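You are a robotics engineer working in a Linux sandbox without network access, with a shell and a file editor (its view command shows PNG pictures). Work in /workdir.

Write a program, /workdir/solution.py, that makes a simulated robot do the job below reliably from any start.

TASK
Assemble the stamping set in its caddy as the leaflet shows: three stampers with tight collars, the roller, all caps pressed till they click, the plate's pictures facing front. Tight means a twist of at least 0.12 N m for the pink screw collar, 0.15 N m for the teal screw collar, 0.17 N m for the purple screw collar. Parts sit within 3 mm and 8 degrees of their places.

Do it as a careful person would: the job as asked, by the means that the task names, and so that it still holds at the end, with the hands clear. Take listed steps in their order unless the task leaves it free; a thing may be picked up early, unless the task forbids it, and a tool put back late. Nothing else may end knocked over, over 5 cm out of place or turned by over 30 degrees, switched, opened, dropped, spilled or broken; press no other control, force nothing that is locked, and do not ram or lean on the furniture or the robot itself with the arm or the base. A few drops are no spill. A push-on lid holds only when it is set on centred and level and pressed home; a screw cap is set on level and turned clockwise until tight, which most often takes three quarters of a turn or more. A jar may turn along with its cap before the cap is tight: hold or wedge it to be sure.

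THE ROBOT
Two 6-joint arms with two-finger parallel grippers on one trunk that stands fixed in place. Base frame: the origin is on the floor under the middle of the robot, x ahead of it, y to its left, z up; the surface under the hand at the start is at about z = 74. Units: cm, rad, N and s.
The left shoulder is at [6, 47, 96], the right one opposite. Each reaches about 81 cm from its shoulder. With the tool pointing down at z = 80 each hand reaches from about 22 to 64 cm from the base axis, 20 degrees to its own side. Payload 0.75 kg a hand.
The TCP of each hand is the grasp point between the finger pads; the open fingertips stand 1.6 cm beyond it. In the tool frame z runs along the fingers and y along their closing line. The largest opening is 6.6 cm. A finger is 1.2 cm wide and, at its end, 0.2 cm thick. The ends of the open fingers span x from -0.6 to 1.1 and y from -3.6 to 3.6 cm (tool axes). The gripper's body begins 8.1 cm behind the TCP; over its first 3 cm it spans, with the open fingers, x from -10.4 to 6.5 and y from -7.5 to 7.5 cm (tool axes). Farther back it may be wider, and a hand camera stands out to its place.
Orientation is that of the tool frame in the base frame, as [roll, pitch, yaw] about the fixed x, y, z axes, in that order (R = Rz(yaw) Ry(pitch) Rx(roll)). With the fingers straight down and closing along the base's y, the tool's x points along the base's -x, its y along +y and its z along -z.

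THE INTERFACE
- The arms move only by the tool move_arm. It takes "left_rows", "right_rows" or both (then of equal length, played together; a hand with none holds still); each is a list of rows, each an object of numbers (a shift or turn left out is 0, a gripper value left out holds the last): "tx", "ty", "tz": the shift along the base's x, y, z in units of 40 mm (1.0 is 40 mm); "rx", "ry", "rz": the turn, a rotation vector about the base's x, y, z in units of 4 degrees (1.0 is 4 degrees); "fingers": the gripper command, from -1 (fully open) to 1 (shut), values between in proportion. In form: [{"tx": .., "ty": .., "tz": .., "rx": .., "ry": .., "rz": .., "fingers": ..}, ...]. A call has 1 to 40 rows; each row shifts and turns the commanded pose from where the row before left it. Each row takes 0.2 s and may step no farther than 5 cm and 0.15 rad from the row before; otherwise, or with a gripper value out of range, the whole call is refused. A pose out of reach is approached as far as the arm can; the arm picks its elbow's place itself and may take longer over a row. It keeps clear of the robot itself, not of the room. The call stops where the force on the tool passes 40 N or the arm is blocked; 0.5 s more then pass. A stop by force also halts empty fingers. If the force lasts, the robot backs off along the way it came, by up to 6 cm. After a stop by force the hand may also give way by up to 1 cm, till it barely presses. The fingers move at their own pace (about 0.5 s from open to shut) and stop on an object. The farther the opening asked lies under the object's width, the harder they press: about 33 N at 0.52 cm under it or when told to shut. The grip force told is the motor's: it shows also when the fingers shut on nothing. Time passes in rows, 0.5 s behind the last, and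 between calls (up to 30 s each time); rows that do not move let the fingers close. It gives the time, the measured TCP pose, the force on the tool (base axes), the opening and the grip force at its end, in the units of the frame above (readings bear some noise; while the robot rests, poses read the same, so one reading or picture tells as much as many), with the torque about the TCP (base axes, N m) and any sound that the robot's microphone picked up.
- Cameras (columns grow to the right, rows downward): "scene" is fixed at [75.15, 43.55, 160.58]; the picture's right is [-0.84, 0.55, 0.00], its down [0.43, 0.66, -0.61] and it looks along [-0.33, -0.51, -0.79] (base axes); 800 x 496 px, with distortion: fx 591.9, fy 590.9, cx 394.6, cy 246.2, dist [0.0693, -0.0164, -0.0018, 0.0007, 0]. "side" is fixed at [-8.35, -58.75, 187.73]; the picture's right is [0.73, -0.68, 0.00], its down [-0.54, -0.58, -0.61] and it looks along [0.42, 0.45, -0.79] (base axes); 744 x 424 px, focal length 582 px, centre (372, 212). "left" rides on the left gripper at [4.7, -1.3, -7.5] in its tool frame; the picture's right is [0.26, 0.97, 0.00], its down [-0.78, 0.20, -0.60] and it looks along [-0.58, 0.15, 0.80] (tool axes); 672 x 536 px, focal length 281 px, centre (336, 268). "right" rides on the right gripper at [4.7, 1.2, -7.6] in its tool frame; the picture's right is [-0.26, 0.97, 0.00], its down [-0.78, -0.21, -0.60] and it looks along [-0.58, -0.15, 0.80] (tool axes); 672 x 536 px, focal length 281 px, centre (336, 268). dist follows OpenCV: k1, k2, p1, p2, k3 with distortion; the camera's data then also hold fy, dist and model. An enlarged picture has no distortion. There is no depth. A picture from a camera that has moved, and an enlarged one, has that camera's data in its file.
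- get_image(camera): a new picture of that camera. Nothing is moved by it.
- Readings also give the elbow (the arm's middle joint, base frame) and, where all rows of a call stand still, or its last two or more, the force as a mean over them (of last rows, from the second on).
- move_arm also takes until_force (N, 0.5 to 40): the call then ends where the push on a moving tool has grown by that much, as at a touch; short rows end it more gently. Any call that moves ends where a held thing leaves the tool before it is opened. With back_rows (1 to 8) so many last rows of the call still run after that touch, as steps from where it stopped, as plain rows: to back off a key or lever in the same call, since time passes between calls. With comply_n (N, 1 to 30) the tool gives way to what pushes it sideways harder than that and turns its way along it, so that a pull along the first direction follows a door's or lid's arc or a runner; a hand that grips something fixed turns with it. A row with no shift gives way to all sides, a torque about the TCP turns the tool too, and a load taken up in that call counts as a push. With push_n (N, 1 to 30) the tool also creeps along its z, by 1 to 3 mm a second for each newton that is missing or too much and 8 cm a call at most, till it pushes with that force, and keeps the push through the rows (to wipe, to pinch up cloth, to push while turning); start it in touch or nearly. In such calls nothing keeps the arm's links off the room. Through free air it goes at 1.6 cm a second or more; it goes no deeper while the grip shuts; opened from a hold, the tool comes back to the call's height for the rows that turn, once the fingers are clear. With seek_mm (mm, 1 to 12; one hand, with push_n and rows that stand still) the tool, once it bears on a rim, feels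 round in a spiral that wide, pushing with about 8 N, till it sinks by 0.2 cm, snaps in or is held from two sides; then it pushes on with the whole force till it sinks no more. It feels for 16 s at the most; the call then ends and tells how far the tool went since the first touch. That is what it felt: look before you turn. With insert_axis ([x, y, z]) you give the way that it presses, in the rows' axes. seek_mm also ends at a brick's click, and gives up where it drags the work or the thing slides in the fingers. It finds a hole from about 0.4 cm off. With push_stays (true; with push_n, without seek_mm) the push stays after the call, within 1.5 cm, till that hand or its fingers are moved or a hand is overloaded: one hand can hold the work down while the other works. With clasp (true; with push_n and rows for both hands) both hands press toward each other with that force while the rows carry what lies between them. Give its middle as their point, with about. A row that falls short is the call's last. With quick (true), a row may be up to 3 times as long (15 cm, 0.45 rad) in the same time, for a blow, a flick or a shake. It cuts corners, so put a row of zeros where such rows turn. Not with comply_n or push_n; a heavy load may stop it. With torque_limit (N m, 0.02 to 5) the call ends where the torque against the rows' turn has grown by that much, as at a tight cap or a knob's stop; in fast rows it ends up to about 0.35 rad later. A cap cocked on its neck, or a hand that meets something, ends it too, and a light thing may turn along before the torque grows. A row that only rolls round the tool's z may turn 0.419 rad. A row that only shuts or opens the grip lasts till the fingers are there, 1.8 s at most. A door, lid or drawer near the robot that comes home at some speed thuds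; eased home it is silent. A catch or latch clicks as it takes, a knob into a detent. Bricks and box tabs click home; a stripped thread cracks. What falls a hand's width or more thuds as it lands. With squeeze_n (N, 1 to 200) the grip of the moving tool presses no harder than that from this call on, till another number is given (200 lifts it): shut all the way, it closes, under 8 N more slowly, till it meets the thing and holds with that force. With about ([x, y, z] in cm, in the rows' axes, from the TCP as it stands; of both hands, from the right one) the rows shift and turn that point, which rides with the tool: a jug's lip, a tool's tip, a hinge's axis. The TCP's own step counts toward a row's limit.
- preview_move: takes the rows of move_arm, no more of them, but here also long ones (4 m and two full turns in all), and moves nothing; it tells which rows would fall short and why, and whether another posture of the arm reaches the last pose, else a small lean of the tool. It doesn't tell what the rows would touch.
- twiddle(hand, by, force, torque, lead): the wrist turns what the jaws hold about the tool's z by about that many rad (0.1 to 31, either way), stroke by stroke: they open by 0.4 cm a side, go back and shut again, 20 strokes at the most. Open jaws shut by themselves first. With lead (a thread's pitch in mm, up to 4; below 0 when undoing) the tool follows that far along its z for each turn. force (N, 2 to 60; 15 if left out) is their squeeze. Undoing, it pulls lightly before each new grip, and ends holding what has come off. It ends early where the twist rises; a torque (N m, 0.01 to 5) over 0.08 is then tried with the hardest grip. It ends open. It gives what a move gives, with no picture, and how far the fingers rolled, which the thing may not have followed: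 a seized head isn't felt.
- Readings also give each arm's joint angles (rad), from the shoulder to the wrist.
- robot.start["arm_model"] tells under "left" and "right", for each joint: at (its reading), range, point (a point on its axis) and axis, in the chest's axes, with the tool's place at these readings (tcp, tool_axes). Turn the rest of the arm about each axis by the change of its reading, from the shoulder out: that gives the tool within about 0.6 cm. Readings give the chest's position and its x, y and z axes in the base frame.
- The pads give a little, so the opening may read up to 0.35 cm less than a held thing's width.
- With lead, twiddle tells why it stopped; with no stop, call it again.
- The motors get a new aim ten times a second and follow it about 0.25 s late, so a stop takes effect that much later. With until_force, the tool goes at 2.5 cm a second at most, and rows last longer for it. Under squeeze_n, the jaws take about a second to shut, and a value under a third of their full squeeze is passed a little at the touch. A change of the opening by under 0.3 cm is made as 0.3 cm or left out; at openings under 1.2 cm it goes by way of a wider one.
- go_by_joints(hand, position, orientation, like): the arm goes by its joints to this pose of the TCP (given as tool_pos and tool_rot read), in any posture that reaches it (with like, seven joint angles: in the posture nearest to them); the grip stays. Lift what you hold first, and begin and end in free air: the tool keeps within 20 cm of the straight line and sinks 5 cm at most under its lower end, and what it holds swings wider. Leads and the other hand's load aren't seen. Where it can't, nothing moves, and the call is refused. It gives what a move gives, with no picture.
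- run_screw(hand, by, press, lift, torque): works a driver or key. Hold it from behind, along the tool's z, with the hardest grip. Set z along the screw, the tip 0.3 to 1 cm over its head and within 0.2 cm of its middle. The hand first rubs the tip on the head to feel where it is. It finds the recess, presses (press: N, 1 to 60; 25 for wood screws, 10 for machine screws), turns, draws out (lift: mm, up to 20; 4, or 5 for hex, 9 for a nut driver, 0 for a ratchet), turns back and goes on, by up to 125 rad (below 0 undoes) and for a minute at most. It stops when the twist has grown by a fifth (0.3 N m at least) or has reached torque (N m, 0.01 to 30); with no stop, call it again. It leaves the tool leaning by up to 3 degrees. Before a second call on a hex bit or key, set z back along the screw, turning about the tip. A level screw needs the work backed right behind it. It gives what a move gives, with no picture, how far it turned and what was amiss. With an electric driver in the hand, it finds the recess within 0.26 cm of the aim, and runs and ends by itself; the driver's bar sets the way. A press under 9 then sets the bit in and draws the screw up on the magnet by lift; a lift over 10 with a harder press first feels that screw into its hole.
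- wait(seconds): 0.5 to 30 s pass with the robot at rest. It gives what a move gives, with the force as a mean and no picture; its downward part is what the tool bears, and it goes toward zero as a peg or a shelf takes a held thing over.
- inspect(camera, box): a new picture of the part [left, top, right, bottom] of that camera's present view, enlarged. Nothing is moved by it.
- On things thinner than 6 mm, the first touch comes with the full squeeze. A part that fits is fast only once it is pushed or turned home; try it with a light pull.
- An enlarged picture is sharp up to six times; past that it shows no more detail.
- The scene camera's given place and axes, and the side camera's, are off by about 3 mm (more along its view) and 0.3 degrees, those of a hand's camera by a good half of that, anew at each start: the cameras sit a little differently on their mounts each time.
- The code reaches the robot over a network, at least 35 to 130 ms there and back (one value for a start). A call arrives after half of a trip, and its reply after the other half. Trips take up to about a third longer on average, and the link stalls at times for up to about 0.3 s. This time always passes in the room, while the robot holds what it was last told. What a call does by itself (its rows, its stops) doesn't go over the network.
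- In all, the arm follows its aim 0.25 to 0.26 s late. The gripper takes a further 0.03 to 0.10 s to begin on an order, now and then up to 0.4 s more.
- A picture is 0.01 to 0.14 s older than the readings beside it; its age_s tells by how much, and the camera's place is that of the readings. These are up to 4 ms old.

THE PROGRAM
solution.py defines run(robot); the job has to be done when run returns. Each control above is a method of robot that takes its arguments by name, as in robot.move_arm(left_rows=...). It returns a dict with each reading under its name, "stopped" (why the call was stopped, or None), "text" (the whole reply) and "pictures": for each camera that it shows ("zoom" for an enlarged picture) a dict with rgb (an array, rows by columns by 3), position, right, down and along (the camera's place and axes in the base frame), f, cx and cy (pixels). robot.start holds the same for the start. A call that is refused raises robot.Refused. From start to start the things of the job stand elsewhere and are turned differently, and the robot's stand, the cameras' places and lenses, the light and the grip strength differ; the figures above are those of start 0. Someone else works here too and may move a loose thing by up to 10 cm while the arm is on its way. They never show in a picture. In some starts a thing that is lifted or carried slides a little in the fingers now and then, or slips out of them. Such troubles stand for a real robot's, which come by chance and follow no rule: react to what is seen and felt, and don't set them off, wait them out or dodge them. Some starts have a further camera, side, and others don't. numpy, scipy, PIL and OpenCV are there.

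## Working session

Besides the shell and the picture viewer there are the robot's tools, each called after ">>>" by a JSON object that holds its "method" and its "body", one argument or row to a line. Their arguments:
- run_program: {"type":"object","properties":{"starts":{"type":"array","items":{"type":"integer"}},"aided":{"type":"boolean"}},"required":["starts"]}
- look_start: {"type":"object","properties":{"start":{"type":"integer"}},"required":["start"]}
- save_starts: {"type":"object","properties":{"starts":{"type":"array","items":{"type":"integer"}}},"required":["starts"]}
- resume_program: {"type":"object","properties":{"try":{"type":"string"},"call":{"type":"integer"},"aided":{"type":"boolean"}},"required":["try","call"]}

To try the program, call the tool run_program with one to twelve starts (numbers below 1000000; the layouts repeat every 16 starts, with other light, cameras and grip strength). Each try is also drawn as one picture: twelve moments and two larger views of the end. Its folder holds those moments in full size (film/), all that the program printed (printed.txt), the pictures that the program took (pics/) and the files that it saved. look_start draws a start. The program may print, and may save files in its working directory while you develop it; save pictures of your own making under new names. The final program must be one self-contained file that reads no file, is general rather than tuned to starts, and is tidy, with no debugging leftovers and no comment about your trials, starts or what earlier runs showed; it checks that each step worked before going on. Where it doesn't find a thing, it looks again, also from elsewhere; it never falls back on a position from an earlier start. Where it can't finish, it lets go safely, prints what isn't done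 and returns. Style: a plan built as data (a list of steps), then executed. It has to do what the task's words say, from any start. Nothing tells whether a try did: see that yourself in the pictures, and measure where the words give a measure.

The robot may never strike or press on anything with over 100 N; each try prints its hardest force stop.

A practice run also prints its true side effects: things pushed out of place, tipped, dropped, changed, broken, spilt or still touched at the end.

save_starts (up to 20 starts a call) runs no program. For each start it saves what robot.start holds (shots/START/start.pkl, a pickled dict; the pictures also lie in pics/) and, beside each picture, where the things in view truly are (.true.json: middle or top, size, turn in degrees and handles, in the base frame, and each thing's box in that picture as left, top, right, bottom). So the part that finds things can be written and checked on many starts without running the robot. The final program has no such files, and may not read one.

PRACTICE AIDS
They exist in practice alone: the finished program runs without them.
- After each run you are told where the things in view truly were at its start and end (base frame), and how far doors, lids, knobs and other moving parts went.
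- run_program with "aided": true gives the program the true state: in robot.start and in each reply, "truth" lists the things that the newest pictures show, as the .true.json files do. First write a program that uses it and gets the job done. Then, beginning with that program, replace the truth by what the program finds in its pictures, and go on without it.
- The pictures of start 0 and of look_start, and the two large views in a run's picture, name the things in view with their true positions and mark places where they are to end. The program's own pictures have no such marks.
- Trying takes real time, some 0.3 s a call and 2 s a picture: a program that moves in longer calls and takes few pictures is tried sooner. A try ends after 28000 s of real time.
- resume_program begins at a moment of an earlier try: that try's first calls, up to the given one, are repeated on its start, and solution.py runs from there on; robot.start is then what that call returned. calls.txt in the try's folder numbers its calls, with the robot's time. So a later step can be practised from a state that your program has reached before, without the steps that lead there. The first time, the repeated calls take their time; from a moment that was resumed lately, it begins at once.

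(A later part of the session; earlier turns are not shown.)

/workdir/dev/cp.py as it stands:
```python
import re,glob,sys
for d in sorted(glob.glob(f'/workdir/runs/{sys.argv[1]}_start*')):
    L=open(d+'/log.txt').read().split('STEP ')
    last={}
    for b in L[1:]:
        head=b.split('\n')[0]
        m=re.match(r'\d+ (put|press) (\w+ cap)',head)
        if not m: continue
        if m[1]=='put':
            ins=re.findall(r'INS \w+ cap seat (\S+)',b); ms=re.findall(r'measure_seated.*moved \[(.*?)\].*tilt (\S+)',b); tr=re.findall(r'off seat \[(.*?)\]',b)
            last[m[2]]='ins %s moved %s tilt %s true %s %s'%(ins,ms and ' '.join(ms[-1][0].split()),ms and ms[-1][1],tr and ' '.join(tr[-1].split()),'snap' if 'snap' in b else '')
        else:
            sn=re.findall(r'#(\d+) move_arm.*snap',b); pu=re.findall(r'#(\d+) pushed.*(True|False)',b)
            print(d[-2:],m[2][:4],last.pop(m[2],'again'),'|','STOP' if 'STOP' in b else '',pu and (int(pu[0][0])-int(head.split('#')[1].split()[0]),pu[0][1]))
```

```bash
cd /workdir; cat src/70_work.py; python dev/cp.py 041
```

```text
# ---------------------------------------------------------------- the plan

@dataclass(frozen=True)
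class Step:
    """What to do with a part of a unit; within a stage, the units may go in any order.

    The part's foot is to be at the seat, in the caddy's frame; it first meets its base (or the caddy)
    higher by entry. Twist is the least that counts as tight, in N m.
    """
    stage: int
    unit: str
    action: str
    part: str
    base: str = None
    seat: tuple = (0, 0, 0)
    entry: float = 0.0
    twist: float = 0.0

    def __str__(self):
        return f"{self.action.replace('_', ' ')} the {self.part}"


STAMPERS = {'purple': 0.17, 'teal': 0.15, 'pink': 0.12}
THREAD_PITCH, THREAD_LENGTH = 0.2, 0.55
PLAN = [
    *(Step(1, colour, 'put', f'{colour} barrel', None, (*SOCKETS[colour], -1.6), 1.6) for colour in STAMPERS),
    *(Step(2, colour, 'put', f'{colour} jelly', f'{colour} barrel', (*SOCKETS[colour], 2.8), 0.8) for colour in STAMPERS),
    *(step for colour, twist in STAMPERS.items() for step in (
        Step(3, colour, 'put', f'{colour} collar', f'{colour} barrel', (*SOCKETS[colour], 2.8 + THREAD_LENGTH), 0.85),
        Step(3, colour, 'tighten', f'{colour} collar', f'{colour} barrel', (*SOCKETS[colour], 2.8), twist=twist))),
    *(step for colour in STAMPERS for step in (
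        Step(4, colour, 'put', f'{colour} cap', f'{colour} collar', (*SOCKETS[colour], 4.08), 0.9),
        Step(4, colour, 'press', f'{colour} cap', f'{colour} collar', (*SOCKETS[colour], 3.91)))),
    Step(5, 'roller', 'put', 'handle', None, (*SOCKETS['yellow'], -2.0), 2.0),
    Step(6, 'roller', 'put', 'roll', 'handle', (*SOCKETS['yellow'], 3.9), 5.7),
    Step(6, 'roller', 'put', 'end cap', 'handle', (*SOCKETS['yellow'], 9.0), 0.6),
    Step(6, 'roller', 'press', 'end cap', 'handle', (*SOCKETS['yellow'], 8.9)),
    Step(7, 'plate', 'put', 'plate', None, (*SLOT_MIDDLE, -SLOT_DEPTH), SLOT_DEPTH),
    Step(7, 'plate', 'push_home', 'plate', None, (*SLOT_MIDDLE, -SLOT_DEPTH)),
]
MOST_TRIES, MOST_SLIDE = 9, 0.7
SQUEEZES = {'jelly': 15, 'cap': 20, 'roll': 20}
PRESSING_FORCES = (8, 14, 19, 24, 28, 32)
# The height over its seat from which a part that is let go settles by itself.
SETTLES_FROM = {'barrel': 1.25, 'jelly': 0.5, 'collar': 0.65, 'cap': 0.42, 'roll': 1.0, 'plate': 0.45}
# The plate is guided home between fingers this far apart, once it is this deep in its slot.
GUIDING_GAP, GUIDED_FROM = 0.6, 0.25
# Where to aim, try by try: beyond the seat as the hand's camera sees it, to its left, and a barrel's spin.
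AIMS = ((0, 0, 0), (-0.1, 0, 0), (0.14, 0, 0), (0, 0.14, 0.1), (0, -0.14, -0.1), (-0.22, 0, 0), (0.28, 0, 0),
        (0, 0, 0.5))


# ---------------------------------------------------------------- the work

class Assembler(Rig):
    """Carries out the steps."""

    def __init__(self, robot):
        super().__init__(robot)
        self.done, self.tries = set(), Counter()
        self.turned, self.fast = {}, set()

    def stack(self, spot, but=None):
        return tuple(part for part in self.scene.standing([but]) if part.placed and norm((part.middle - spot)[:2]) < 2)

    def seat_of(self, step):
        return self.scene.caddy @ shift(step.seat)

    def seats_for(self, step):
        """The ways to set a part in. Far away, the plate is set in a little, leaning toward the robot, and slides home."""
        seat = self.seat_of(step)
        seats = [Place(seat, step.entry, self.stack(seat[:3, 3]), is_seat=True)]
        if step.part == 'plate':
            seats += [Place(leaning_in_slot(seat, lean, depth), depth, value=3 * (SLOT_DEPTH - depth), is_seat=True)
                      for lean, depth in ((2.5, 1.45), (4.5, 1.25), (2, 0.9), (5.5, 0.9), (9, 0.7))]
        return seats

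    def sits(self, step):
        """Whether a part, as last seen, is in its seat. One that was screwed or clicked on is not taken off again."""
        part, seat = self.scene.parts[step.part], self.seat_of(step)
        if part in self.fast or self.turned.get(part, 0) > np.pi:
            return part.shape.alike(seat, part.pose)
        off, tilt = part.middle - part.shape.middle_at(seat), angle_between(part.pose[:3, 2], Z)
        most_tilt = rad(4 if step.action == 'press' else 8)
        return norm(off[:2]) < (0.6 if step.base else 0.45) and abs(off[2]) < 0.3 and tilt < most_tilt

    @staticmethod
    def grips(hand, grip):
        return -0.5 - abs(grip.skew) < hand.opening - grip.width < 0.35 + 4 * abs(grip.skew) and hand.opening > 0.04

    def check_grip(self, hand, grip):
        if not self.grips(hand, grip):
            raise Trouble(f'the fingers are {hand.opening:.1f} cm apart and do not hold the part')

    @staticmethod
    def check_hold(hand, place):
        if place.is_seat and (hand.slide > MOST_SLIDE or hand.hold_in_doubt):
            raise Trouble(f'the {hand.part.name} has slid in the fingers')

    def let_go(self, hand, grip, rise):
        hand.relax()
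        hand.set_fingers(opening_for(grip))
        hand.part = None
        hand.rise(rise)

    def approach(self, route):
        """Brings a hand over a loose part and measures it from there; gives the grasp."""
        part = route.part
        for attempt in range(5):
            grasp = route.choose_grasp()
            hand, seen = grasp.hand, part.pose
            self.travel(hand, lookout(grasp.tool, grasp.rise + 2))
            hand.set_fingers(opening_for(grasp.grip))
            self.locate(hand, part)
            if not part.shape.alike(seen, part.pose):
                continue
            better = route.choose_grasp()
            if better.hand is hand and norm(twist_to(hand.pose, better.tool)[3:]) < 0.5:
                grasp, seen = better, part.pose
            elif attempt < 2:
                continue
            hand.set_fingers(opening_for(grasp.grip))
            hand.land(shift(grasp.rise * Z) @ grasp.tool, tolerance=0.12, tries=2)
            self.locate(hand, part)
            if part.shape.alike(seen, part.pose):
                return replace(grasp, tool=part.shape.carry_along(grasp.tool, seen, part.pose))
            hand.rise(2.0)
        raise Trouble(f'the {part.name} looks different each time')

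    def pick(self, part, grasp, origin):
        """Takes up a part and measures how it sits in the fingers. A jelly is not to be held by its flange."""
        hand, grip = grasp.hand, grasp.grip
        for higher in (0.0, 0.3, 0.6):
            if higher:
                hand.set_fingers(opening_for(grip))
            self.come_down(hand, shift(higher * part.pose[:3, 2]) @ grasp.tool, grasp.rise)
            hand.set_fingers(0.0, SQUEEZES.get(part.shape.kind, FULL_SQUEEZE))
            if part.shape.kind != 'jelly' or not 0.02 < hand.opening - grip.width < 0.4:
                break
        self.check_grip(hand, grip)
        hold = inv(hand.pose) @ part.pose
        hand.part, hand.hold = part, shift(-(hold @ np.r_[0, grip.aside, grip.height, 1])[1] * Y) @ hold
        hand.bumped, part.tumbled = False, False
        self.fast.discard(part)
        self.turned.pop(part, None)
        self.measure_held(hand, self.look(hand), grounded=True)
        hand.glide(shift((origin.entry + 2.0) * Z) @ hand.pose, 0.6)
        self.check_grip(hand, grip)
        self.measure_held(hand, self.look(hand))

    def drag(self, part, grasp, move, pose):
        """Draws a part that is barely within reach over the ground, so that it cannot drop from so poor a grasp."""
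        hand = grasp.hand
        self.come_down(hand, grasp.tool, grasp.rise)
        hand.set_fingers(0.0, SQUEEZES.get(part.shape.kind, FULL_SQUEEZE))
        self.check_grip(hand, grasp.grip)
        goal, part.tumbled = move @ hand.pose, True
        hand.rise(DRAG_HEIGHT)
        hand.glide(goal, 0.5)
        hand.rise(-DRAG_HEIGHT)
        part.pose = pose
        self.let_go(hand, grasp.grip, grasp.rise)

    @staticmethod
    def come_down(hand, tool, rise):
        """Brings the open fingers down round a part."""
        hand.land(shift(rise * Z) @ tool, tolerance=0.12, tries=2)
        hand.glide(shift(0.5 * Z) @ tool, 0.6)
        miss = apply(hand.pose, PAD[None])[0] - apply(tool, PAD[None])[0] - 0.5 * Z
        if miss[2] > 0.6:
            raise Trouble('the fingers have met something on the way down')
        hand.glide(shift(-miss) @ tool, 0.3)

    def stray(self, view, part, height):
        """How far a placed part's axis is off at this height; where the caddy shows, small readings are noise."""
        sighting = self.finder.fit_standing(view, part, part.pose)
        on_axis = np.r_[part.pose[:2, 3], height]
        off = (apply(sighting.pose @ inv(part.pose), on_axis[None])[0] - on_axis) * [1, 1, 0]
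        return off * (sighting.support > 0.45) * (ramp(norm(off), 0.2, 0.45) if view.registered else 1.0)

    def line_up(self, hand, place, aim, base):
        """Holds the part just over its place, as the hand's camera sees both; gives the goal, or None if it is not reached."""
        for attempt in range(6):
            view = self.look(hand)
            self.measure_held(hand, view)
            self.check_hold(hand, place)
            goal = shift(self.stray(view, base, aim[2, 3])) @ aim if base else aim
            over = shift((place.entry + 0.45) * Z) @ goal
            error = twist_to(over, hand.part.pose)
            loosely = 1 + 0.3 * attempt if place.entry else 5
            if attempt and norm(error[:2]) < 0.06 * loosely and abs(error[2]) < 0.2 * loosely and norm(error[3:]) < 0.03 * loosely:
                return goal
            if attempt < 5:
                hand.land(over @ inv(hand.hold), hand.hold[:3, 3], tolerance=0.05 if place.entry else 0.3)
        return goal if norm(error[:2]) < 0.4 or not place.entry else None

    @staticmethod
    def lower(hand, goal, height, twist, push=0.0):
        """Lowers the held part in one smooth move, turning it clockwise; gives the height over its goal that it comes to."""
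        top = (hand.pose_at(hand.intent) @ hand.hold)[2, 3] - goal[2, 3]
        heights, angles = np.linspace((top, 0), (height, twist), 7)[1:].T
        hand.follow(hand.joints_for(shift(heights[:, None] * Z) @ goal @ turn(Z, -angles) @ inv(hand.hold)), 0.3, 0.04, push)
        return (hand.pose @ hand.hold)[2, 3] - goal[2, 3]

    def room_to_turn(self, hand, pose):
        """How far the hand can turn the part that it holds clockwise from this pose."""
        angles, axis = rad(np.arange(5, 91, 5)), pose[:3, 3]
        tools = shift(axis) @ turn(Z, -angles) @ shift(-axis) @ pose @ inv(hand.hold)
        costs = station_cost(self.scene, hand, tools, hand.opening + FINGER_ROOM, 3.0, self.stack(axis), hand.part)
        return max(angles[np.isfinite(np.cumsum(costs))], default=0.0)

    def insert(self, hand, place, goal):
        """Lowers the held part a little way in and, while it follows, on to its goal; gives its height over that.

        A collar is turned meanwhile, which lets it slip over the jelly. Once a part is in, the hand yields to its guide.
        """
        twist = 0.4 * self.room_to_turn(hand, goal) if place.is_seat and hand.part.shape.kind == 'collar' else 0.0
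        most_lag = 0.35
        for height in (*np.arange(place.entry - 0.55, 0.2, -0.8), -0.1):
            reached = self.lower(hand, goal, height, twist)
            if twist and reached - height > most_lag and reached > SETTLES_FROM['collar']:
                hand.relax()
                goal = goal @ turn(Z, -twist)
                reached = self.lower(hand, goal, reached - 0.15, twist, push=8.0)
            if reached - height > most_lag:
                break
            goal = shift(((hand.pose @ hand.hold)[:3, 3] - goal[:3, 3]) * [1, 1, 0]) @ goal @ turn(Z, -twist)
            most_lag, twist = 0.5, 0.7 * twist
        return reached

    def guide_home(self, hand, step):
        """Lets the plate slide down its slot between the barely opened fingers, which stand it upright."""
        hand.relax()
        hand.set_fingers(GUIDING_GAP)
        seat, start = self.seat_of(step), hand.pose
        across = apply(inv(seat) @ start, PAD[None])[0, 0]
        for sway in (0.15, -0.1, 0.0):
            hand.glide(shift((sway - across) * seat[:3, 0]) @ start, 0.2)

    def set_down(self, route, step, grasp, places):
        """Sets the held part in the best of these places, aiming a little differently each time that it is held up."""
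        hand, part = grasp.hand, route.part
        for beyond, left, spin in AIMS:
            self.check_grip(hand, grasp.grip)
            place, goal = route.choose_place(hand, grasp.grip, places)
            if place is None:
                place, goal = places[-1], grasp.tool @ hand.hold
                lowest = apply(np.array([place.pose, goal]), part.shape.points)[..., 2].min(1)
                goal = shift((lowest[0] - lowest[1]) * Z) @ goal
            self.check_hold(hand, place)
            tool = goal @ inv(hand.hold)
            self.travel(hand, shift((place.entry + 2.0) * Z) @ tool)
            ahead = unit((tool[:3, :3] @ (PAD - hand.model.mount[:3, 3])) * [1, 1, 0])
            aim = nudge(goal, np.r_[beyond * ahead + left * np.cross(Z, ahead), spin * Z * (part.shape.kind == 'barrel')])
            goal = self.line_up(hand, place, aim, self.scene.parts.get(step.base) if place.is_seat else None)
            if goal is not None:
                self.caddy_touched |= place.is_seat
                height = self.insert(hand, place, goal)
                if place.is_seat and part.shape.kind == 'plate' and place.entry - height > GUIDED_FROM:
                    self.guide_home(hand, step)
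                    return place
                if height < SETTLES_FROM.get(part.shape.kind, 0.3) or not place.entry:
                    return place
                hand.bumped = True
                hand.relax()
                hand.glide(shift((place.entry + 1.5 - height) * Z) @ hand.pose, 0.6)
            self.measure_held(hand, self.look(hand))
        raise Trouble(f'the {part.name} does not go in')

    def deliver(self, route, step, grasp, origin):
        """Sets the held part in its seat, or down for another grasp; if that fails, back where it came from."""
        hand, part = grasp.hand, route.part
        places = [place for place in route.places if not place.is_seat or abs(grasp.grip.skew) < MOST_SKEW]
        try:
            place = self.set_down(route, step, grasp, places + [origin])
        except Trouble:
            if self.grips(hand, grasp.grip):
                hand.rise(2.0)
                self.set_down(route, step, grasp, [origin])
            raise
        part.pose, part.placed = hand.pose @ hand.hold, place.is_seat
        if place.is_seat and part.shape.kind == 'collar':
            self.start_thread(hand, part)
        self.let_go(hand, grasp.grip, route.rise(place, grasp.grip))

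    def put(self, step):
        part = self.scene.parts[step.part]
        if part.placed:
            return
< truncated lines 291-319 >
...the front."""
        top = self.seat_of(step)[:3, 3] + SHAPES[step.part].height * Z
        hand, tool = choose_press(self.scene, self.hands, top + 2 * Z, self.stack(top), facing=1.5)
        self.travel(hand, lookout(tool, 3.0))
        hand.set_fingers(FULL_OPENING)
        return self.look(hand)

    def measure_seated(self, view, step):
        """Measures a part that should stand in its seat; tells whether it shows there."""
        part = self.scene.parts[step.part]
        self.count_as_placed(step)
        sighting = self.finder.fit_berthed(view, part, part.pose)
        if sighting.support > 0.45:
            part.pose = sighting.pose
        return max(sighting.score, sighting.support) >= LEAST_SCORE

    def check_seated(self, hand, step):
        """Looks whether a part stands in its seat and, if it does not seem to, once more from the front."""
        part = self.scene.parts[step.part]
        self.count_as_placed(step)
        hand.glide(hand.pose_at(hand.intent) @ shift(-1.0 * Z))
        if not (self.measure_seated(self.look(hand), step) and self.sits(step)):
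            self.count_as_placed(step)
            if not self.measure_seated(self.inspect(step), step):
                raise Trouble(f'the {part.name} does not show in its place')
            if not self.sits(step):
                self.undo(part)
                raise Trouble(f'the {part.name} does not sit right')
        self.count_as_placed(step)

    def turn_about(self, hand, start, axis, angles):
        """Turns the hand clockwise from its start pose about the vertical through the axis, following the thread."""
        screwing = shift(axis - THREAD_PITCH * angles[:, None] / (2 * np.pi) * Z) @ turn(Z, -angles) @ shift(-axis)
        hand.follow(hand.joints_for(screwing @ start), 2.0, 0.1, push=2)

    def start_thread(self, hand, collar):
        """Gives a collar that has just been set on its first turn, as far as the hand has room."""
        self.turned[collar] = min(self.room_to_turn(hand, collar.pose), rad(45))
        self.turn_about(hand, hand.pose, collar.pose[:3, 3], np.linspace(0, self.turned[collar], 10)[1:])

    @staticmethod
    def resistance(hand):
        """The twist, in N m, that works against a clockwise turn."""
        return -hand.reading('moment') @ hand.pose[:3, 2]

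    def stroke(self, hand, collar, axis, sweep, target):
        """Turns a gripped collar by up to the sweep, the slower the nearer the thread's end; tells whether it is tight."""
        start, angle, firm = hand.pose, 0.0, 0.0
        while angle < sweep - 0.01:
            turns = self.turned[collar] / (2 * np.pi)
            step = min(rad(3 if firm else 45 if turns < 2.2 else 15 if turns < 2.8 else 7.5), sweep - angle)
            self.turn_about(hand, start, axis, np.linspace(angle, angle + step, 7)[1:])
            angle, self.turned[collar] = angle + step, self.turned[collar] + step
            resistance = self.resistance(hand)
            if resistance > target + (0.0 if firm else 0.15):
                return True
            firm = firm + step if resistance > 0.11 else 0.0
            if firm > rad(35) and resistance > 0.7 * target:
                return True
        return False

    def tighten(self, step):
        collar = self.scene.parts[step.part]
        if collar in self.fast:
            return
        self.turned.setdefault(collar, 0.0)
        grip, stack = Grip(0.7, 2 * collar.shape.radius), self.stack(collar.middle)
        axis = self.seat_of(step)[:3, 3]
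        hand, first, sweep = choose_stroke(self.scene, self.hands, axis + (grip.height + 0.2) * Z, opening_for(grip), stack)
        self.travel(hand, lookout(first, 4.5))
        hand.set_fingers(opening_for(grip))
        self.look(hand)
        hand.land(shift(2.5 * Z) @ first, tolerance=0.12, tries=2)
        centring = self.stray(self.look(hand), collar, axis[2])
        axis, first = axis + centring, shift(centring - 0.2 * Z) @ first
        for count in itertools.count():
            left = max(THREAD_LENGTH - THREAD_PITCH * self.turned[collar] / (2 * np.pi), 0)
            tool = shift(left * Z) @ first
            if count:
                back = shift(axis) @ turn(Z, np.linspace(-sweep, 0, 13)[1:]) @ shift(-axis) @ tool
                hand.follow(hand.joints_for(back))
            else:
                hand.glide(tool, 0.6)
            hand.restate()
            clockwise = np.r_[np.cross(-Z, tool[:3, 3] - axis), -Z] * rad(5)
            hand.land(tool, tolerance=0.15, tries=2, onward=clockwise)
            hand.set_fingers(0.0)
            self.check_grip(hand, grip)
            self.caddy_touched = True
            tight = self.stroke(hand, collar, axis, sweep, 2 * step.twist + 0.05)
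            hand.relax()
            hand.set_fingers(opening_for(grip))
            collar.pose = make_pose(axis + left * Z, collar.pose[:3, :3])
            if tight:
                self.fast.add(collar)
                break
            if self.turned[collar] > 5 * 2 * np.pi:
                raise Trouble(f'the {collar.name} does not come tight')
        hand.rise(3.0)
        self.check_seated(hand, step)

    def push_down(self, spot, point, forces, facing=0.0):
        """Pushes on a spot with this point of the shut fingers, harder and harder; gives the hand and whether it clicked."""
        hand, tool = choose_press(self.scene, self.hands, spot, self.stack(spot), point, facing)
        heard = len(self.link.sounds)
        self.travel(hand, lookout(tool, 4.0))
        hand.set_fingers(0.0)
        self.look(hand)
        hand.land(shift(0.6 * Z) @ tool, point, tolerance=0.1, tries=3)
        self.caddy_touched = True
        hand.glide(shift(-0.15 * Z) @ tool, 0.3)
        for force in forces:
            if not self.clicked(heard) and norm(hand.reading('contact_force')) < 34:
                hand.follow([hand.intent], 0.5, push=force)
        hand.follow([hand.intent], 0.8)
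        hand.rise(2.5)
        hand.set_fingers(FULL_OPENING)
        return hand, self.clicked(heard)

    def press(self, step):
        """Presses a cap till it clicks; one that has clicked as it was set on is pressed home all the same."""
        cap = self.scene.parts[step.part]
        top = apply(cap.pose, cap.shape.height * Z[None])[0]
        hand, clicked = self.push_down(top, FINGERTIP, PRESSING_FORCES)
        if clicked:
            self.fast.add(cap)
        self.check_seated(hand, step)
        if cap not in self.fast:
            raise Trouble(f'the {cap.name} did not click')

    def push_home(self, step):
        """Measures the plate with the fixed cameras; while it is wedged in its slot, pushes its higher corner down."""
        plate, ends = self.scene.parts[step.part], np.array([-Y, Y])
        for force in (3, 6, 10, None):
            views, seat = sum(self.overview(), []), self.seat_of(step)
            sighting = max((self.finder.fit_wedged(view, plate, seat) for view in self.finder.best_views(views, plate.shape, seat)),
                           key=lambda s: s.score)
            plate.pose = sighting.pose
            heights = apply(plate.pose, 3 * ends)[:, 2] - seat[2, 3]
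            if sighting.score < LEAST_SCORE or angle_between(plate.pose[:3, 2], Z) > rad(18):
                break
            if heights.max() < 0.3:
                return self.count_as_placed(step)
            if force:
                self.push_down(apply(plate.pose, 2.2 * ends + plate.shape.height * Z)[heights.argmax()], FINGER_END, [force], 0.5)
        self.undo(plate)
        raise Trouble('the plate does not go home')

    def undo(self, part):
        """Counts a part as loose again, and the steps with it and those that build on it as open."""
        first, part.tumbled = next(step for step in PLAN if step.part == part.name), True
        for step in PLAN[PLAN.index(first):]:
            if step.unit == first.unit:
                self.done.discard(step)
                self.scene.parts[step.part].placed = False

    def back_off(self):
        """Opens the fingers and takes the hands clear."""
        for hand in self.hands:
            if hand.parked:
                continue
            if hand.part:
                hand.part.pose, hand.part.tumbled = hand.pose @ hand.hold, True
                hand.part = None
            hand.relax()
            hand.set_fingers(min(hand.opening + FINGER_ROOM, FULL_OPENING))
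            hand.rise(5.0)
            self.park(hand)

    def review(self):
        """Finds the loose parts anew. A placed part that does not show counts as loose only if it is found elsewhere."""
        groups, missing = self.overview(), {}
        for name in dict.fromkeys(step.unit for step in PLAN):
            parts = [self.scene.parts[step.part] for step in PLAN if step.unit == name and step.action == 'put']
            for part in reversed([part for part in parts if part.placed]):
                if self.finder.judge(sum(groups, []), part) > 0.3:
                    break
                missing[part], part.placed = part.pose, False
                part.expect_at(part.pose)
        self.survey(groups)
        strays = [part for part, pose in missing.items() if part.score > FAIR_SCORE and not part.shape.alike(pose, part.pose)]
        for part, pose in missing.items():
            if part not in strays:
                part.pose, part.placed = pose, True
        for part in strays:
            self.undo(part)

    def next_step(self):
        """The open step to take now: one that has failed waits for the others, and parts far away are fetched first."""
        def urgency(step):
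            part = self.scene.parts[step.part]
            far = part.pose is not None and min(norm(part.middle - hand.model.shoulder) for hand in self.hands) > FAR_AWAY
            return step.stage, self.tries[step], step.action == 'put', not far

        firsts = {}
        for step in PLAN:
            if step not in self.done:
                firsts.setdefault(step.unit, step)
        return min((step for step in firsts.values() if self.tries[step] < MOST_TRIES), key=urgency, default=None)

    def assemble(self):
        self.prepare()
        while step := self.next_step():
            self.tries[step] += 1
            try:
                getattr(self, step.action)(step)
                self.done.add(step)
                if self.next_step():
                    continue
            except SETBACKS as trouble:
                print(f'{step}: {trouble}')
            for recovery in (self.back_off, self.review):
                insist(recovery)


def insist(action):
    """Tries an action up to three times."""
    for _ in range(2):
        try:
            return action()
        except SETBACKS as trouble:
            print(trouble)
    return action()


def run(robot):
    assembler = Assembler(robot)
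    try:
        assembler.assemble()
    except SETBACKS as trouble:
        print(f'giving up: {trouble}')
    for step in PLAN:
        if step not in assembler.done:
            print(f'not done: {step}')
23 purp ins ['0.07'] moved 0.06 0.03 0.04 tilt 0/0 true 0. -0. 0.03  |  (13, 'True')
23 teal ins ['-0.01'] moved 0.07 -0.02 -0. tilt 1/0 true -0. -0. 0.03  |  (13, 'True')
23 pink ins ['0.06'] moved 0.06 0.03 0.07 tilt 0/0 true -0.01 -0. 0.03  |  (17, 'True')
23 end  ins ['0.05'] moved -0.02 -0.06 0.02 tilt 0/0 true -0.09 -0. -0.1  |  (13, 'True')
24 purp ins ['0.06'] moved 0.06 0.03 0.04 tilt 0/0 true 0.01 -0. 0.03 snap |  (18, 'False')
24 teal ins ['0.04'] moved 0.03 -0. -0. tilt 0/0 true -0.01 -0. 0.03  |  (13, 'True')
24 pink ins ['0.14'] moved -0. 0.03 0.06 tilt 0/0 true -0.02 -0. -0.06  |  (19, 'True')
24 end  ins ['-0.00'] moved 0.03 0.02 0. tilt 0/0 true -0.08 -0. -0.1  |  (13, 'True')
28 purp ins ['0.10'] moved 0.02 0.05 0.02 tilt 0/0 true -0.21 0.01 0.03  |  (13, 'True')
28 teal ins ['0.03'] moved 0.04 -0.01 -0. tilt 0/0 true 0.01 -0.09 0.03  |  (13, 'True')
28 pink ins ['0.10'] moved 0.07 0.03 0.08 tilt 1/0 true 0.03 -0.09 -0.06  |  (19, 'True')
28 end  ins ['-0.02'] moved -0.01 -0.02 -0.03 tilt 0/0 true -0.23 0.01 -0.1  |  (13, 'True')
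30 purp ins ['0.11'] moved 0.05 -0.05 0.02 tilt 0/0 true -0.21 -0.09 0.03  |  (13, 'True')
30 teal ins ['0.71', '0.28'] moved 0.04 -0.08 0.03 tilt 1/0 true 0.02 -0.06 0.03  |  (17, 'True')
30 pink ins ['0.33'] moved 0.03 0.02 0.05 tilt 0/0 true 0.03 0.04 -0.06  |  (21, 'True')
30 end  ins ['-0.04'] moved 0.13 0.07 -0.03 tilt 1/0 true 0.02 0.04 -0.2 snap |  (17, 'False')
31 purp ins ['0.05'] moved 0.05 0. 0.01 tilt 0/0 true 0.01 -0. 0.03  |  (13, 'True')
31 teal ins ['0.08'] moved 0.03 -0.02 0. tilt 0/0 true -0.01 -0.1 0.03  |  (13, 'True')
31 pink ins ['0.00'] moved 0.03 -0.17 0.23 tilt 8/0 true -0.02 -0. -0.06  |  (19, 'True')
31 end  ins ['-0.06'] moved -0.02 0.04 -0. tilt 0/0 true -0.08 -0. -0.1  |  (13, 'True')
34 purp ins ['0.06'] moved 0.03 0.03 0.03 tilt 0/0 true -0.08 0.09 0.03  |  (13, 'True')
34 teal ins ['0.00'] moved 0.02 0.05 0.03 tilt 0/0 true -0.02 0.09 0.03  |  (17, 'True')
34 pink ins ['0.10'] moved -0.26 -0.19 0.29 tilt 5/0 true -0.06 0.09 0.03  |  (17, 'True')
34 end  ins ['-0.06'] moved 0.06 0. -0.03 tilt 0/0 true -0.04 0.09 -0.1  |  (15, 'True')
37 purp ins ['0.11'] moved 0.03 -0.02 0.01 tilt 0/0 true -0.07 -0.01 0.03  |  (15, 'True')
37 teal ins ['0.00'] moved -0. -0.02 0.03 tilt 0/0 true -0.13 -0.11 0.03  |  (17, 'True')
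37 pink ins ['0.33'] moved -0.03 -0. 0.04 tilt 0/0 true -0.18 -0.01 -0.06  |  (13, 'True')
37 end  ins ['-0.00'] moved -0.02 0.02 0.01 tilt 0/0 true -0.02 -0.01 -0.1  |  (13, 'True')
38 purp ins ['0.16'] moved 0.03 0.01 0.03 tilt 0/0 true -0.21 0.11 0.03  |  (17, 'True')
38 teal ins ['0.08'] moved -0.03 -0.02 0.02 tilt 0/0 true -0.18 0.11 0.03  |  (13, 'True')
38 pink ins ['0.06'] moved 0. 0.18 0.06 tilt 1/0 true -0.06 0.11 -0.06  |  (17, 'True')
38 end  ins ['0.00'] moved -0.11 0.17 -0. tilt 1/0 true -0.34 0.11 -0.1  |  (13, 'True')
40 purp ins ['0.15'] moved 0.04 0.01 0.03 tilt 0/0 true -0.09 -0.01 0.03  |  (13, 'True')
40 teal ins ['-0.00'] moved -0.01 0.02 0.02 tilt 0/0 true -0.11 -0.01 0.03  |  (13, 'True')
40 pink ins ['0.03'] moved -0.02 0.05 0.03 tilt 0/0 true -0.03 -0.01 -0.06  |  (17, 'True')
40 end  ins ['-0.01'] moved 0.04 0.02 0. tilt 0/0 true -0.07 -0.01 -0.1  |  (12, 'True')
91 purp ins ['0.08'] moved 0.01 0.04 0.04 tilt 0/0 true -0.01 0.1 0.03  |  (13, 'True')
91 teal ins ['-0.00'] moved -0.01 0.04 0.05 tilt 0/0 true 0.01 0.1 0.03  |  (13, 'True')
91 pink ins ['0.10'] moved 0.02 0.01 0.2 tilt 1/0 true 0.02 0.1 0.03  |  (21, 'True')
91 end  ins ['-0.07'] moved 0.03 0.01 -0.02 tilt 0/0 true -0.12 0.1 -0.1  |  (13, 'True')
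92 purp ins ['0.05'] moved 0.07 0.03 0.03 tilt 0/0 true 0. -0. 0.03 snap |  (20, 'False')
92 teal ins ['0.16'] moved -0. -0. 0.02 tilt 0/0 true -0.1 -0. 0.03  |  (13, 'True')
92 pink ins ['0.04'] moved -0.05 0.01 0.04 tilt 1/0 true -0.11 -0. 0.03  |  (19, 'True')
92 end  ins ['-0.02'] moved -0.01 0.02 -0.01 tilt 0/0 true -0.09 -0. -0.1  |  (13, 'True')
```

```bash
cd /workdir; sed -n 288,322p src/70_work.py; cat dev/lg.py; grep -n "purple cap" runs/041_start92/printed.txt | head -20; ls runs/041_start92 | head -50
```

```text
        if part.placed:
            return
        if part.pose is None:
            raise Trouble(f'the {part.name} is not to be seen')
        route = Route(self.scene, self.hands, part, self.seats_for(step))
        for _ in range(7):
            grasp, heard = self.approach(route), len(self.link.sounds)
            if self.sits(step):
                return self.count_as_placed(step)
            if dragging := route.choose_drag(grasp):
                self.drag(part, grasp, *dragging)
                continue
            origin = route.origin()
            self.pick(part, grasp, origin)
            part.expect_at(self.seat_of(step))
            self.deliver(route, step, grasp, origin)
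            if part.placed:
                if part.shape.kind == 'cap' and self.clicked(heard):
                    self.fast.add(part)
                return self.count_as_placed(step) if part.shape.kind == 'plate' else self.check_seated(grasp.hand, step)
        raise Trouble(f'the {part.name} could not be brought to its place')

    def clicked(self, since):
        return any('snap' in sound for sound in self.link.sounds[since:])

    def count_as_placed(self, step):
        part = self.scene.parts[step.part]
        part.pose, part.placed = make_pose(self.seat_of(step)[:3, 3], set_upright(part.pose)), True

    def inspect(self, step):
        """Takes a view of a seat from the front."""
        top = self.seat_of(step)[:3, 3] + SHAPES[step.part].height * Z
        hand, tool = choose_press(self.scene, self.hands, top + 2 * Z, self.stack(top), facing=1.5)
        self.travel(hand, lookout(tool, 3.0))
        hand.set_fingers(FULL_OPENING)
import sys,re
# lg.py RUN START FROM TO : log lines between call numbers
run,st,a,b=sys.argv[1],sys.argv[2],int(sys.argv[3]),int(sys.argv[4])
n=0
for l in open(f'/workdir/runs/{run}_start{st}/log.txt'):
    m=re.search(r'#(\d+)',l)
    if m: n=int(m.group(1))
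    if a<=n<=b and '<genexpr>' not in l and 'not registered' not in l: print(re.sub(r' +',' ',l.rstrip())[:190])
calls.txt
film
film.png
log.txt
looks.pkl
pics
printed.txt
solution.py
state0_165.pkl
state10_772.pkl
state11_863.pkl
state12_1004.pkl
state13_1060.pkl
state14_1082.pkl
state15_1127.pkl
state16_1142.pkl
state17_1183.pkl
state18_1204.pkl
state19_1246.pkl
state1_61.pkl
state20_1291.pkl
state21_1338.pkl
state22_1353.pkl
state23_1462.pkl
state2_216.pkl
state3_270.pkl
state4_329.pkl
state5_370.pkl
state6_405.pkl
state7_461.pkl
state8_583.pkl
state9_625.pkl
```

```bash
cd /workdir; cat src/50_hand.py
```

```text
# ---------------------------------------------------------------- a hand

FULL_OPENING, FULL_SQUEEZE = 6.6, 200
PAD = np.array([0.45, 0.0, 0.9])
FINGERTIP, FINGER_END = np.array([0.85, 0.0, 1.5]), np.array([0.45, 0.0, 1.5])
# Sections of a finger in the tool frame: z, x from and to, inner and outer face beyond half the opening.
FINGER = np.array([(1.5, -0.15, 1.05, 0.0, 0.25), (-5.5, -2.2, 3.1, 0.5, 2.7), (-8.1, -2.2, 3.1, 0.5, 2.7)])
# The rail, the two camera blocks and the wrist: opposite corners in the tool frame.
GRIPPER_BOXES = np.array([[(-2.2, -7.5, -11), (3.1, 7.5, -8)], [(4.2, -2.4, -10.2), (6.5, 2.4, -7.9)],
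                          [(-11.4, -2.5, -15), (-6, 2.5, -10.5)], [(-3.7, -3, -23), (2.5, 3, -11)]])
JOINT_STIFFNESS = np.array([150.0, 330.0, 220.0, 40.0, 85.0, 12.0])
ROW_KEYS, ROW_UNITS = ('tx', 'ty', 'tz', 'rx', 'ry', 'rz'), np.r_[[4.0] * 3, [rad(4.0)] * 3]


def finger_corners(opening, side):
    return np.array([(x, side * (opening / 2 + y), z) for z, *sizes in FINGER for x in sizes[:2] for y in sizes[2:]])


def finger_points(opening):
    """Points all over both fingers, in the tool frame."""
    points = []
    for z in (1.5, 0.7, -0.3, -1.5, -3.0, -5.5, -8.1):
        _, back, front, inner, outer = (np.interp(-z, -FINGER[:, 0], column) for column in FINGER.T)
        points += [(x, side * (opening / 2 + y), z)
                   for x in np.linspace(back, front, 3) for y in (inner, outer) for side in (-1, 1)]
    return np.array(points)


def box_points(low, high):
    """Points on the faces of a box."""
    grid = np.array(list(itertools.product(*(np.linspace(a, b, int((b - a) / 3.1) + 2) for a, b in zip(low, high)))))
    return grid[(np.isclose(grid, low) | np.isclose(grid, high)).any(1)]


GRIPPER_BODY = np.concatenate([box_points(*box) for box in GRIPPER_BOXES])


def gripper_points(opening):
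    return np.r_[finger_points(opening), GRIPPER_BODY]


def sticking(q):
    """Middle and half width of the band, from a joint's aim, in which friction lets it come to rest."""
    weight = gravity_torque(q)
    middle = np.array([0, 3.5, 8, 0, -1, 1]) + np.array([0, 1.84, 0, 13, 10, 0]) * weight
    half = np.array([3, 4.5, 7.5, 3, 4, 3]) + np.array([0, 1.06, 0, 0, 0, 0]) * np.abs(weight)
    return middle / 1000, half / 1000


class Link:
    """The robot, its latest readings and the sounds heard so far."""

    def __init__(self, robot):
        self.robot, self.reading, self.sounds = robot, robot.start, []

    def call(self, control, **arguments):
        try:
            reply = getattr(self.robot, control)(**arguments)
        except self.robot.Refused as refusal:
            raise Trouble(f'{control} was refused: {refusal}') from refusal
        if 'left_tool_pos' in reply:
            self.reading = reply
        self.sounds += [line for line in reply.get('text', '').splitlines() if line.startswith('heard')]
        return reply

    def picture(self, camera, box=None):
        if box is None:
            return self.call('get_image', camera=camera)['pictures'][camera]
        return self.call('inspect', camera=camera, box=[int(round(v)) for v in box])['pictures']['zoom']


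class Hand:
    """Moves one arm. Poses are true ones: the arm model stands between them and the readings.

    The intent is where the joints are meant to be. The aim, which the robot is told, lies beyond it
    by their sag, by their friction (side says which way each last ran) and by the trim that landing finds.
    """

    def __init__(self, link, name):
        self.link, self.name, self.left = link, name, 1 if name == 'left' else -1
        start = link.reading
        shoulder = np.add(start['arm_model'][name]['point'][1], start['chest position'])
        picture = start['pictures'][name] if name in start['pictures'] else link.picture(name)
        self.model = ArmModel(shoulder, inv(self.read_pose) @ upright_pose(camera_of(picture)))
        self.intent = self.aim = self.q
        self.side, self.trim, self.fix = np.zeros(6), np.zeros(6), np.eye(4)
        self.part, self.hold, self.first_hold = None, None, None
        self.hold_score, self.hold_in_doubt, self.bumped = 0.0, False, False
        self.parking, self.parked = None, False

    def reading(self, key):
        return np.array(self.link.reading[f'{self.name}_{key}'], float)

    @property
    def read_pose(self):
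        return make_pose(self.reading('tool_pos'), Rotation.from_euler('xyz', self.reading('tool_rot')).as_matrix())

    @property
    def q(self):
        return self.model.joints_as_read(self.read_pose)

    @property
    def pose(self):
        return self.pose_at(self.q)

    @property
    def opening(self):
        return float(self.reading('width'))

    @property
    def slide(self):
        """How far the held part has slid between the pads since it was taken up."""
        return norm(apply(inv(self.hold), PAD[None]) - apply(inv(self.first_hold), PAD[None]))

    def pose_at(self, q):
        return self.fix @ self.model.tool(q)

    def solve(self, pose):
        return self.model.solve(inv(self.fix) @ pose)

    def hulls(self, q):
        """Corners of convex bodies that enclose the gripper and the arm at these joint angles."""
        elbow, wrist, _ = chain(q)
        joints = self.model.shoulder + np.array([np.zeros(3), elbow, wrist])
        links = [np.r_[a + 5.5 * BOX_CORNERS, b + 5.5 * BOX_CORNERS] for a, b in zip(joints, joints[1:])]
        boxes = [box.mean(0) + BOX_CORNERS * (box[1] - box[0] + 2) / 2 for box in GRIPPER_BOXES]
        fingers = [finger_corners(self.opening, side) for side in (-1, 1)]
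        return links + [apply(self.pose_at(q), body) for body in boxes + fingers]

    def send(self, aims, opening=None, **options):
        """Sends one row for each aim; after a stop the arm is left where it is."""
        for first in range(0, len(aims), 40):
            batch = chain(np.array([self.aim, *aims[first:first + 40]]))[2]
            rows = [dict(zip(ROW_KEYS, map(float, step))) for step in twist_to(batch[:-1], batch[1:]) / ROW_UNITS]
            if opening is not None:
                rows[0]['fingers'] = float(np.clip(1 - 2 * opening / FULL_OPENING, -1, 1))
            stopped = self.link.call('move_arm', **{self.name + '_rows': rows}, **options)['stopped']
            self.aim = aims[first:first + 40][-1]
            if stopped:
                self.anchor()
                raise Trouble(stopped)

    def restate(self):
        """Tells the robot the aim anew, since rows tell only steps and their errors add up."""
        pose = self.model.as_read(self.aim)
        try:
            self.link.call('go_by_joints', hand=self.name, position=pose[:3, 3].tolist(),
                           orientation=Rotation.from_matrix(pose[:3, :3]).as_euler('xyz').tolist(),
                           like=self.reading('joint angles').tolist())
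        except Trouble:
            return False
        return True

    def anchor(self):
        """Holds the arm where it is."""
        self.intent, self.side = self.q, np.zeros(6)
        self.aim = self.intent - sticking(self.intent)[0]
        if not self.restate():
            self.aim = self.q

    def aims_along(self, path, push):
        """Aims that take the joints along a path while the tool pushes down with this force."""
        corners = np.array([self.intent, *path])
        fine = np.concatenate([np.linspace(a, b, int(np.abs(b - a).max() / 0.01) + 3)[1:]
                               for a, b in zip(corners, corners[1:])])
        sides = []
        for step in np.diff(fine, axis=0, prepend=corners[:1]):
            self.side = np.clip(self.side + step / 0.003, -1, 1)
            sides.append(self.side)
        self.intent = fine[-1]
        middle, half = sticking(fine)
        aims = fine - middle + np.array(sides) * half - self.trim
        return aims - np.array([jacobian(q)[2] for q in fine]) * push / 100 / JOINT_STIFFNESS if push else aims

    def rows_along(self, path, speed, spin=0.13, push=0.0):
        """The aims of rows that follow a path by at most speed cm and spin rad each."""
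        aims = np.r_[self.aim[None], self.aims_along(path, push)]
        steps = twist_to(chain(aims[:-1])[2], chain(aims[1:])[2])
        effort = np.max([norm(steps[:, :3], axis=1) / speed, norm(steps[:, 3:], axis=1) / spin,
                         np.abs(np.diff(aims, axis=0)).max(1) / 0.2], 0)
        run = np.r_[0, np.cumsum(effort + 1e-9)]
        places = np.linspace(0, run[-1], int(np.ceil(run[-1])) + 1)[1:]
        return list(np.array([np.interp(places, run, angles) for angles in aims.T]).T)

    def follow(self, path, speed=3.0, spin=0.13, push=0.0):
        aims = self.rows_along(path, speed, spin, push)
        self.parked = False
        self.send(aims + aims[-1:])

    def joints_for(self, pose):
        """Joint angles for a pose, or poses; at a joint's limit the pads keep their place and the tool turns instead."""
        def miss(angles):
            return twist_to(self.pose_at(angles) @ shift(PAD), pose @ shift(PAD)) * [1, 1, 1, 4, 4, 4]

        if pose.ndim > 2:
            return np.array([self.joints_for(each) for each in pose])
        exact = self.solve(pose)
        q = np.clip(exact, *JOINT_STOPS)
        return q if (q == exact).all() else least_squares(miss, q, bounds=JOINT_STOPS, ftol=1e-4, max_nfev=30).x

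    def glide(self, goal, speed=1.2, push=0.0):
        """Goes straight to a pose."""
        start = self.pose_at(self.intent)
        twist = twist_to(start, goal)
        count = int(max(norm(twist[:3]) / 0.7, norm(twist[3:]) / 0.08)) + 1
        self.follow(self.joints_for(nudge(start, np.linspace(0, 1, count + 1)[1:, None] * twist)), speed, 0.1, push)

    def rise(self, height):
        self.glide(shift(height * Z) @ self.pose_at(self.intent))

    def set_fingers(self, opening, squeeze=FULL_SQUEEZE):
        self.send([self.aim] * 2, opening, squeeze_n=squeeze)

    def relax(self):
        """Stops pushing and pulling."""
        self.intent, self.side = self.q, np.zeros(6)
        self.follow([self.intent], 0.8)

    def land(self, goal, point=PAD, tolerance=0.06, tries=4, onward=(0, 0, -1.2, 0, 0, 0)):
        """Comes to a pose in free air till this point of the tool is there.

        The joints stick, so each try backs off and comes in with every joint running as it will for the onward twist.
        """
        target = self.joints_for(goal)
        way = np.linalg.solve(jacobian(target), onward)
        way *= min(1.0, 0.1 / np.abs(way).max())
        run_up = way + np.where(way < -1e-3, -1, 1) * np.maximum(0.012 - np.abs(way), 0)
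        for attempt in range(tries):
            self.follow([target - run_up], 1.5, 0.1)
            self.follow([target - way / 2, target], 0.45, 0.03)
            error = (apply(self.pose, point[None]) - apply(goal, point[None]))[0]
            if norm(error[:2]) < tolerance and abs(error[2]) < 2.5 * tolerance:
                break
            if attempt < tries - 1:
                self.trim = np.clip(self.trim + (self.q - target) * (0.7 if attempt else 1.0), -0.03, 0.03)
```

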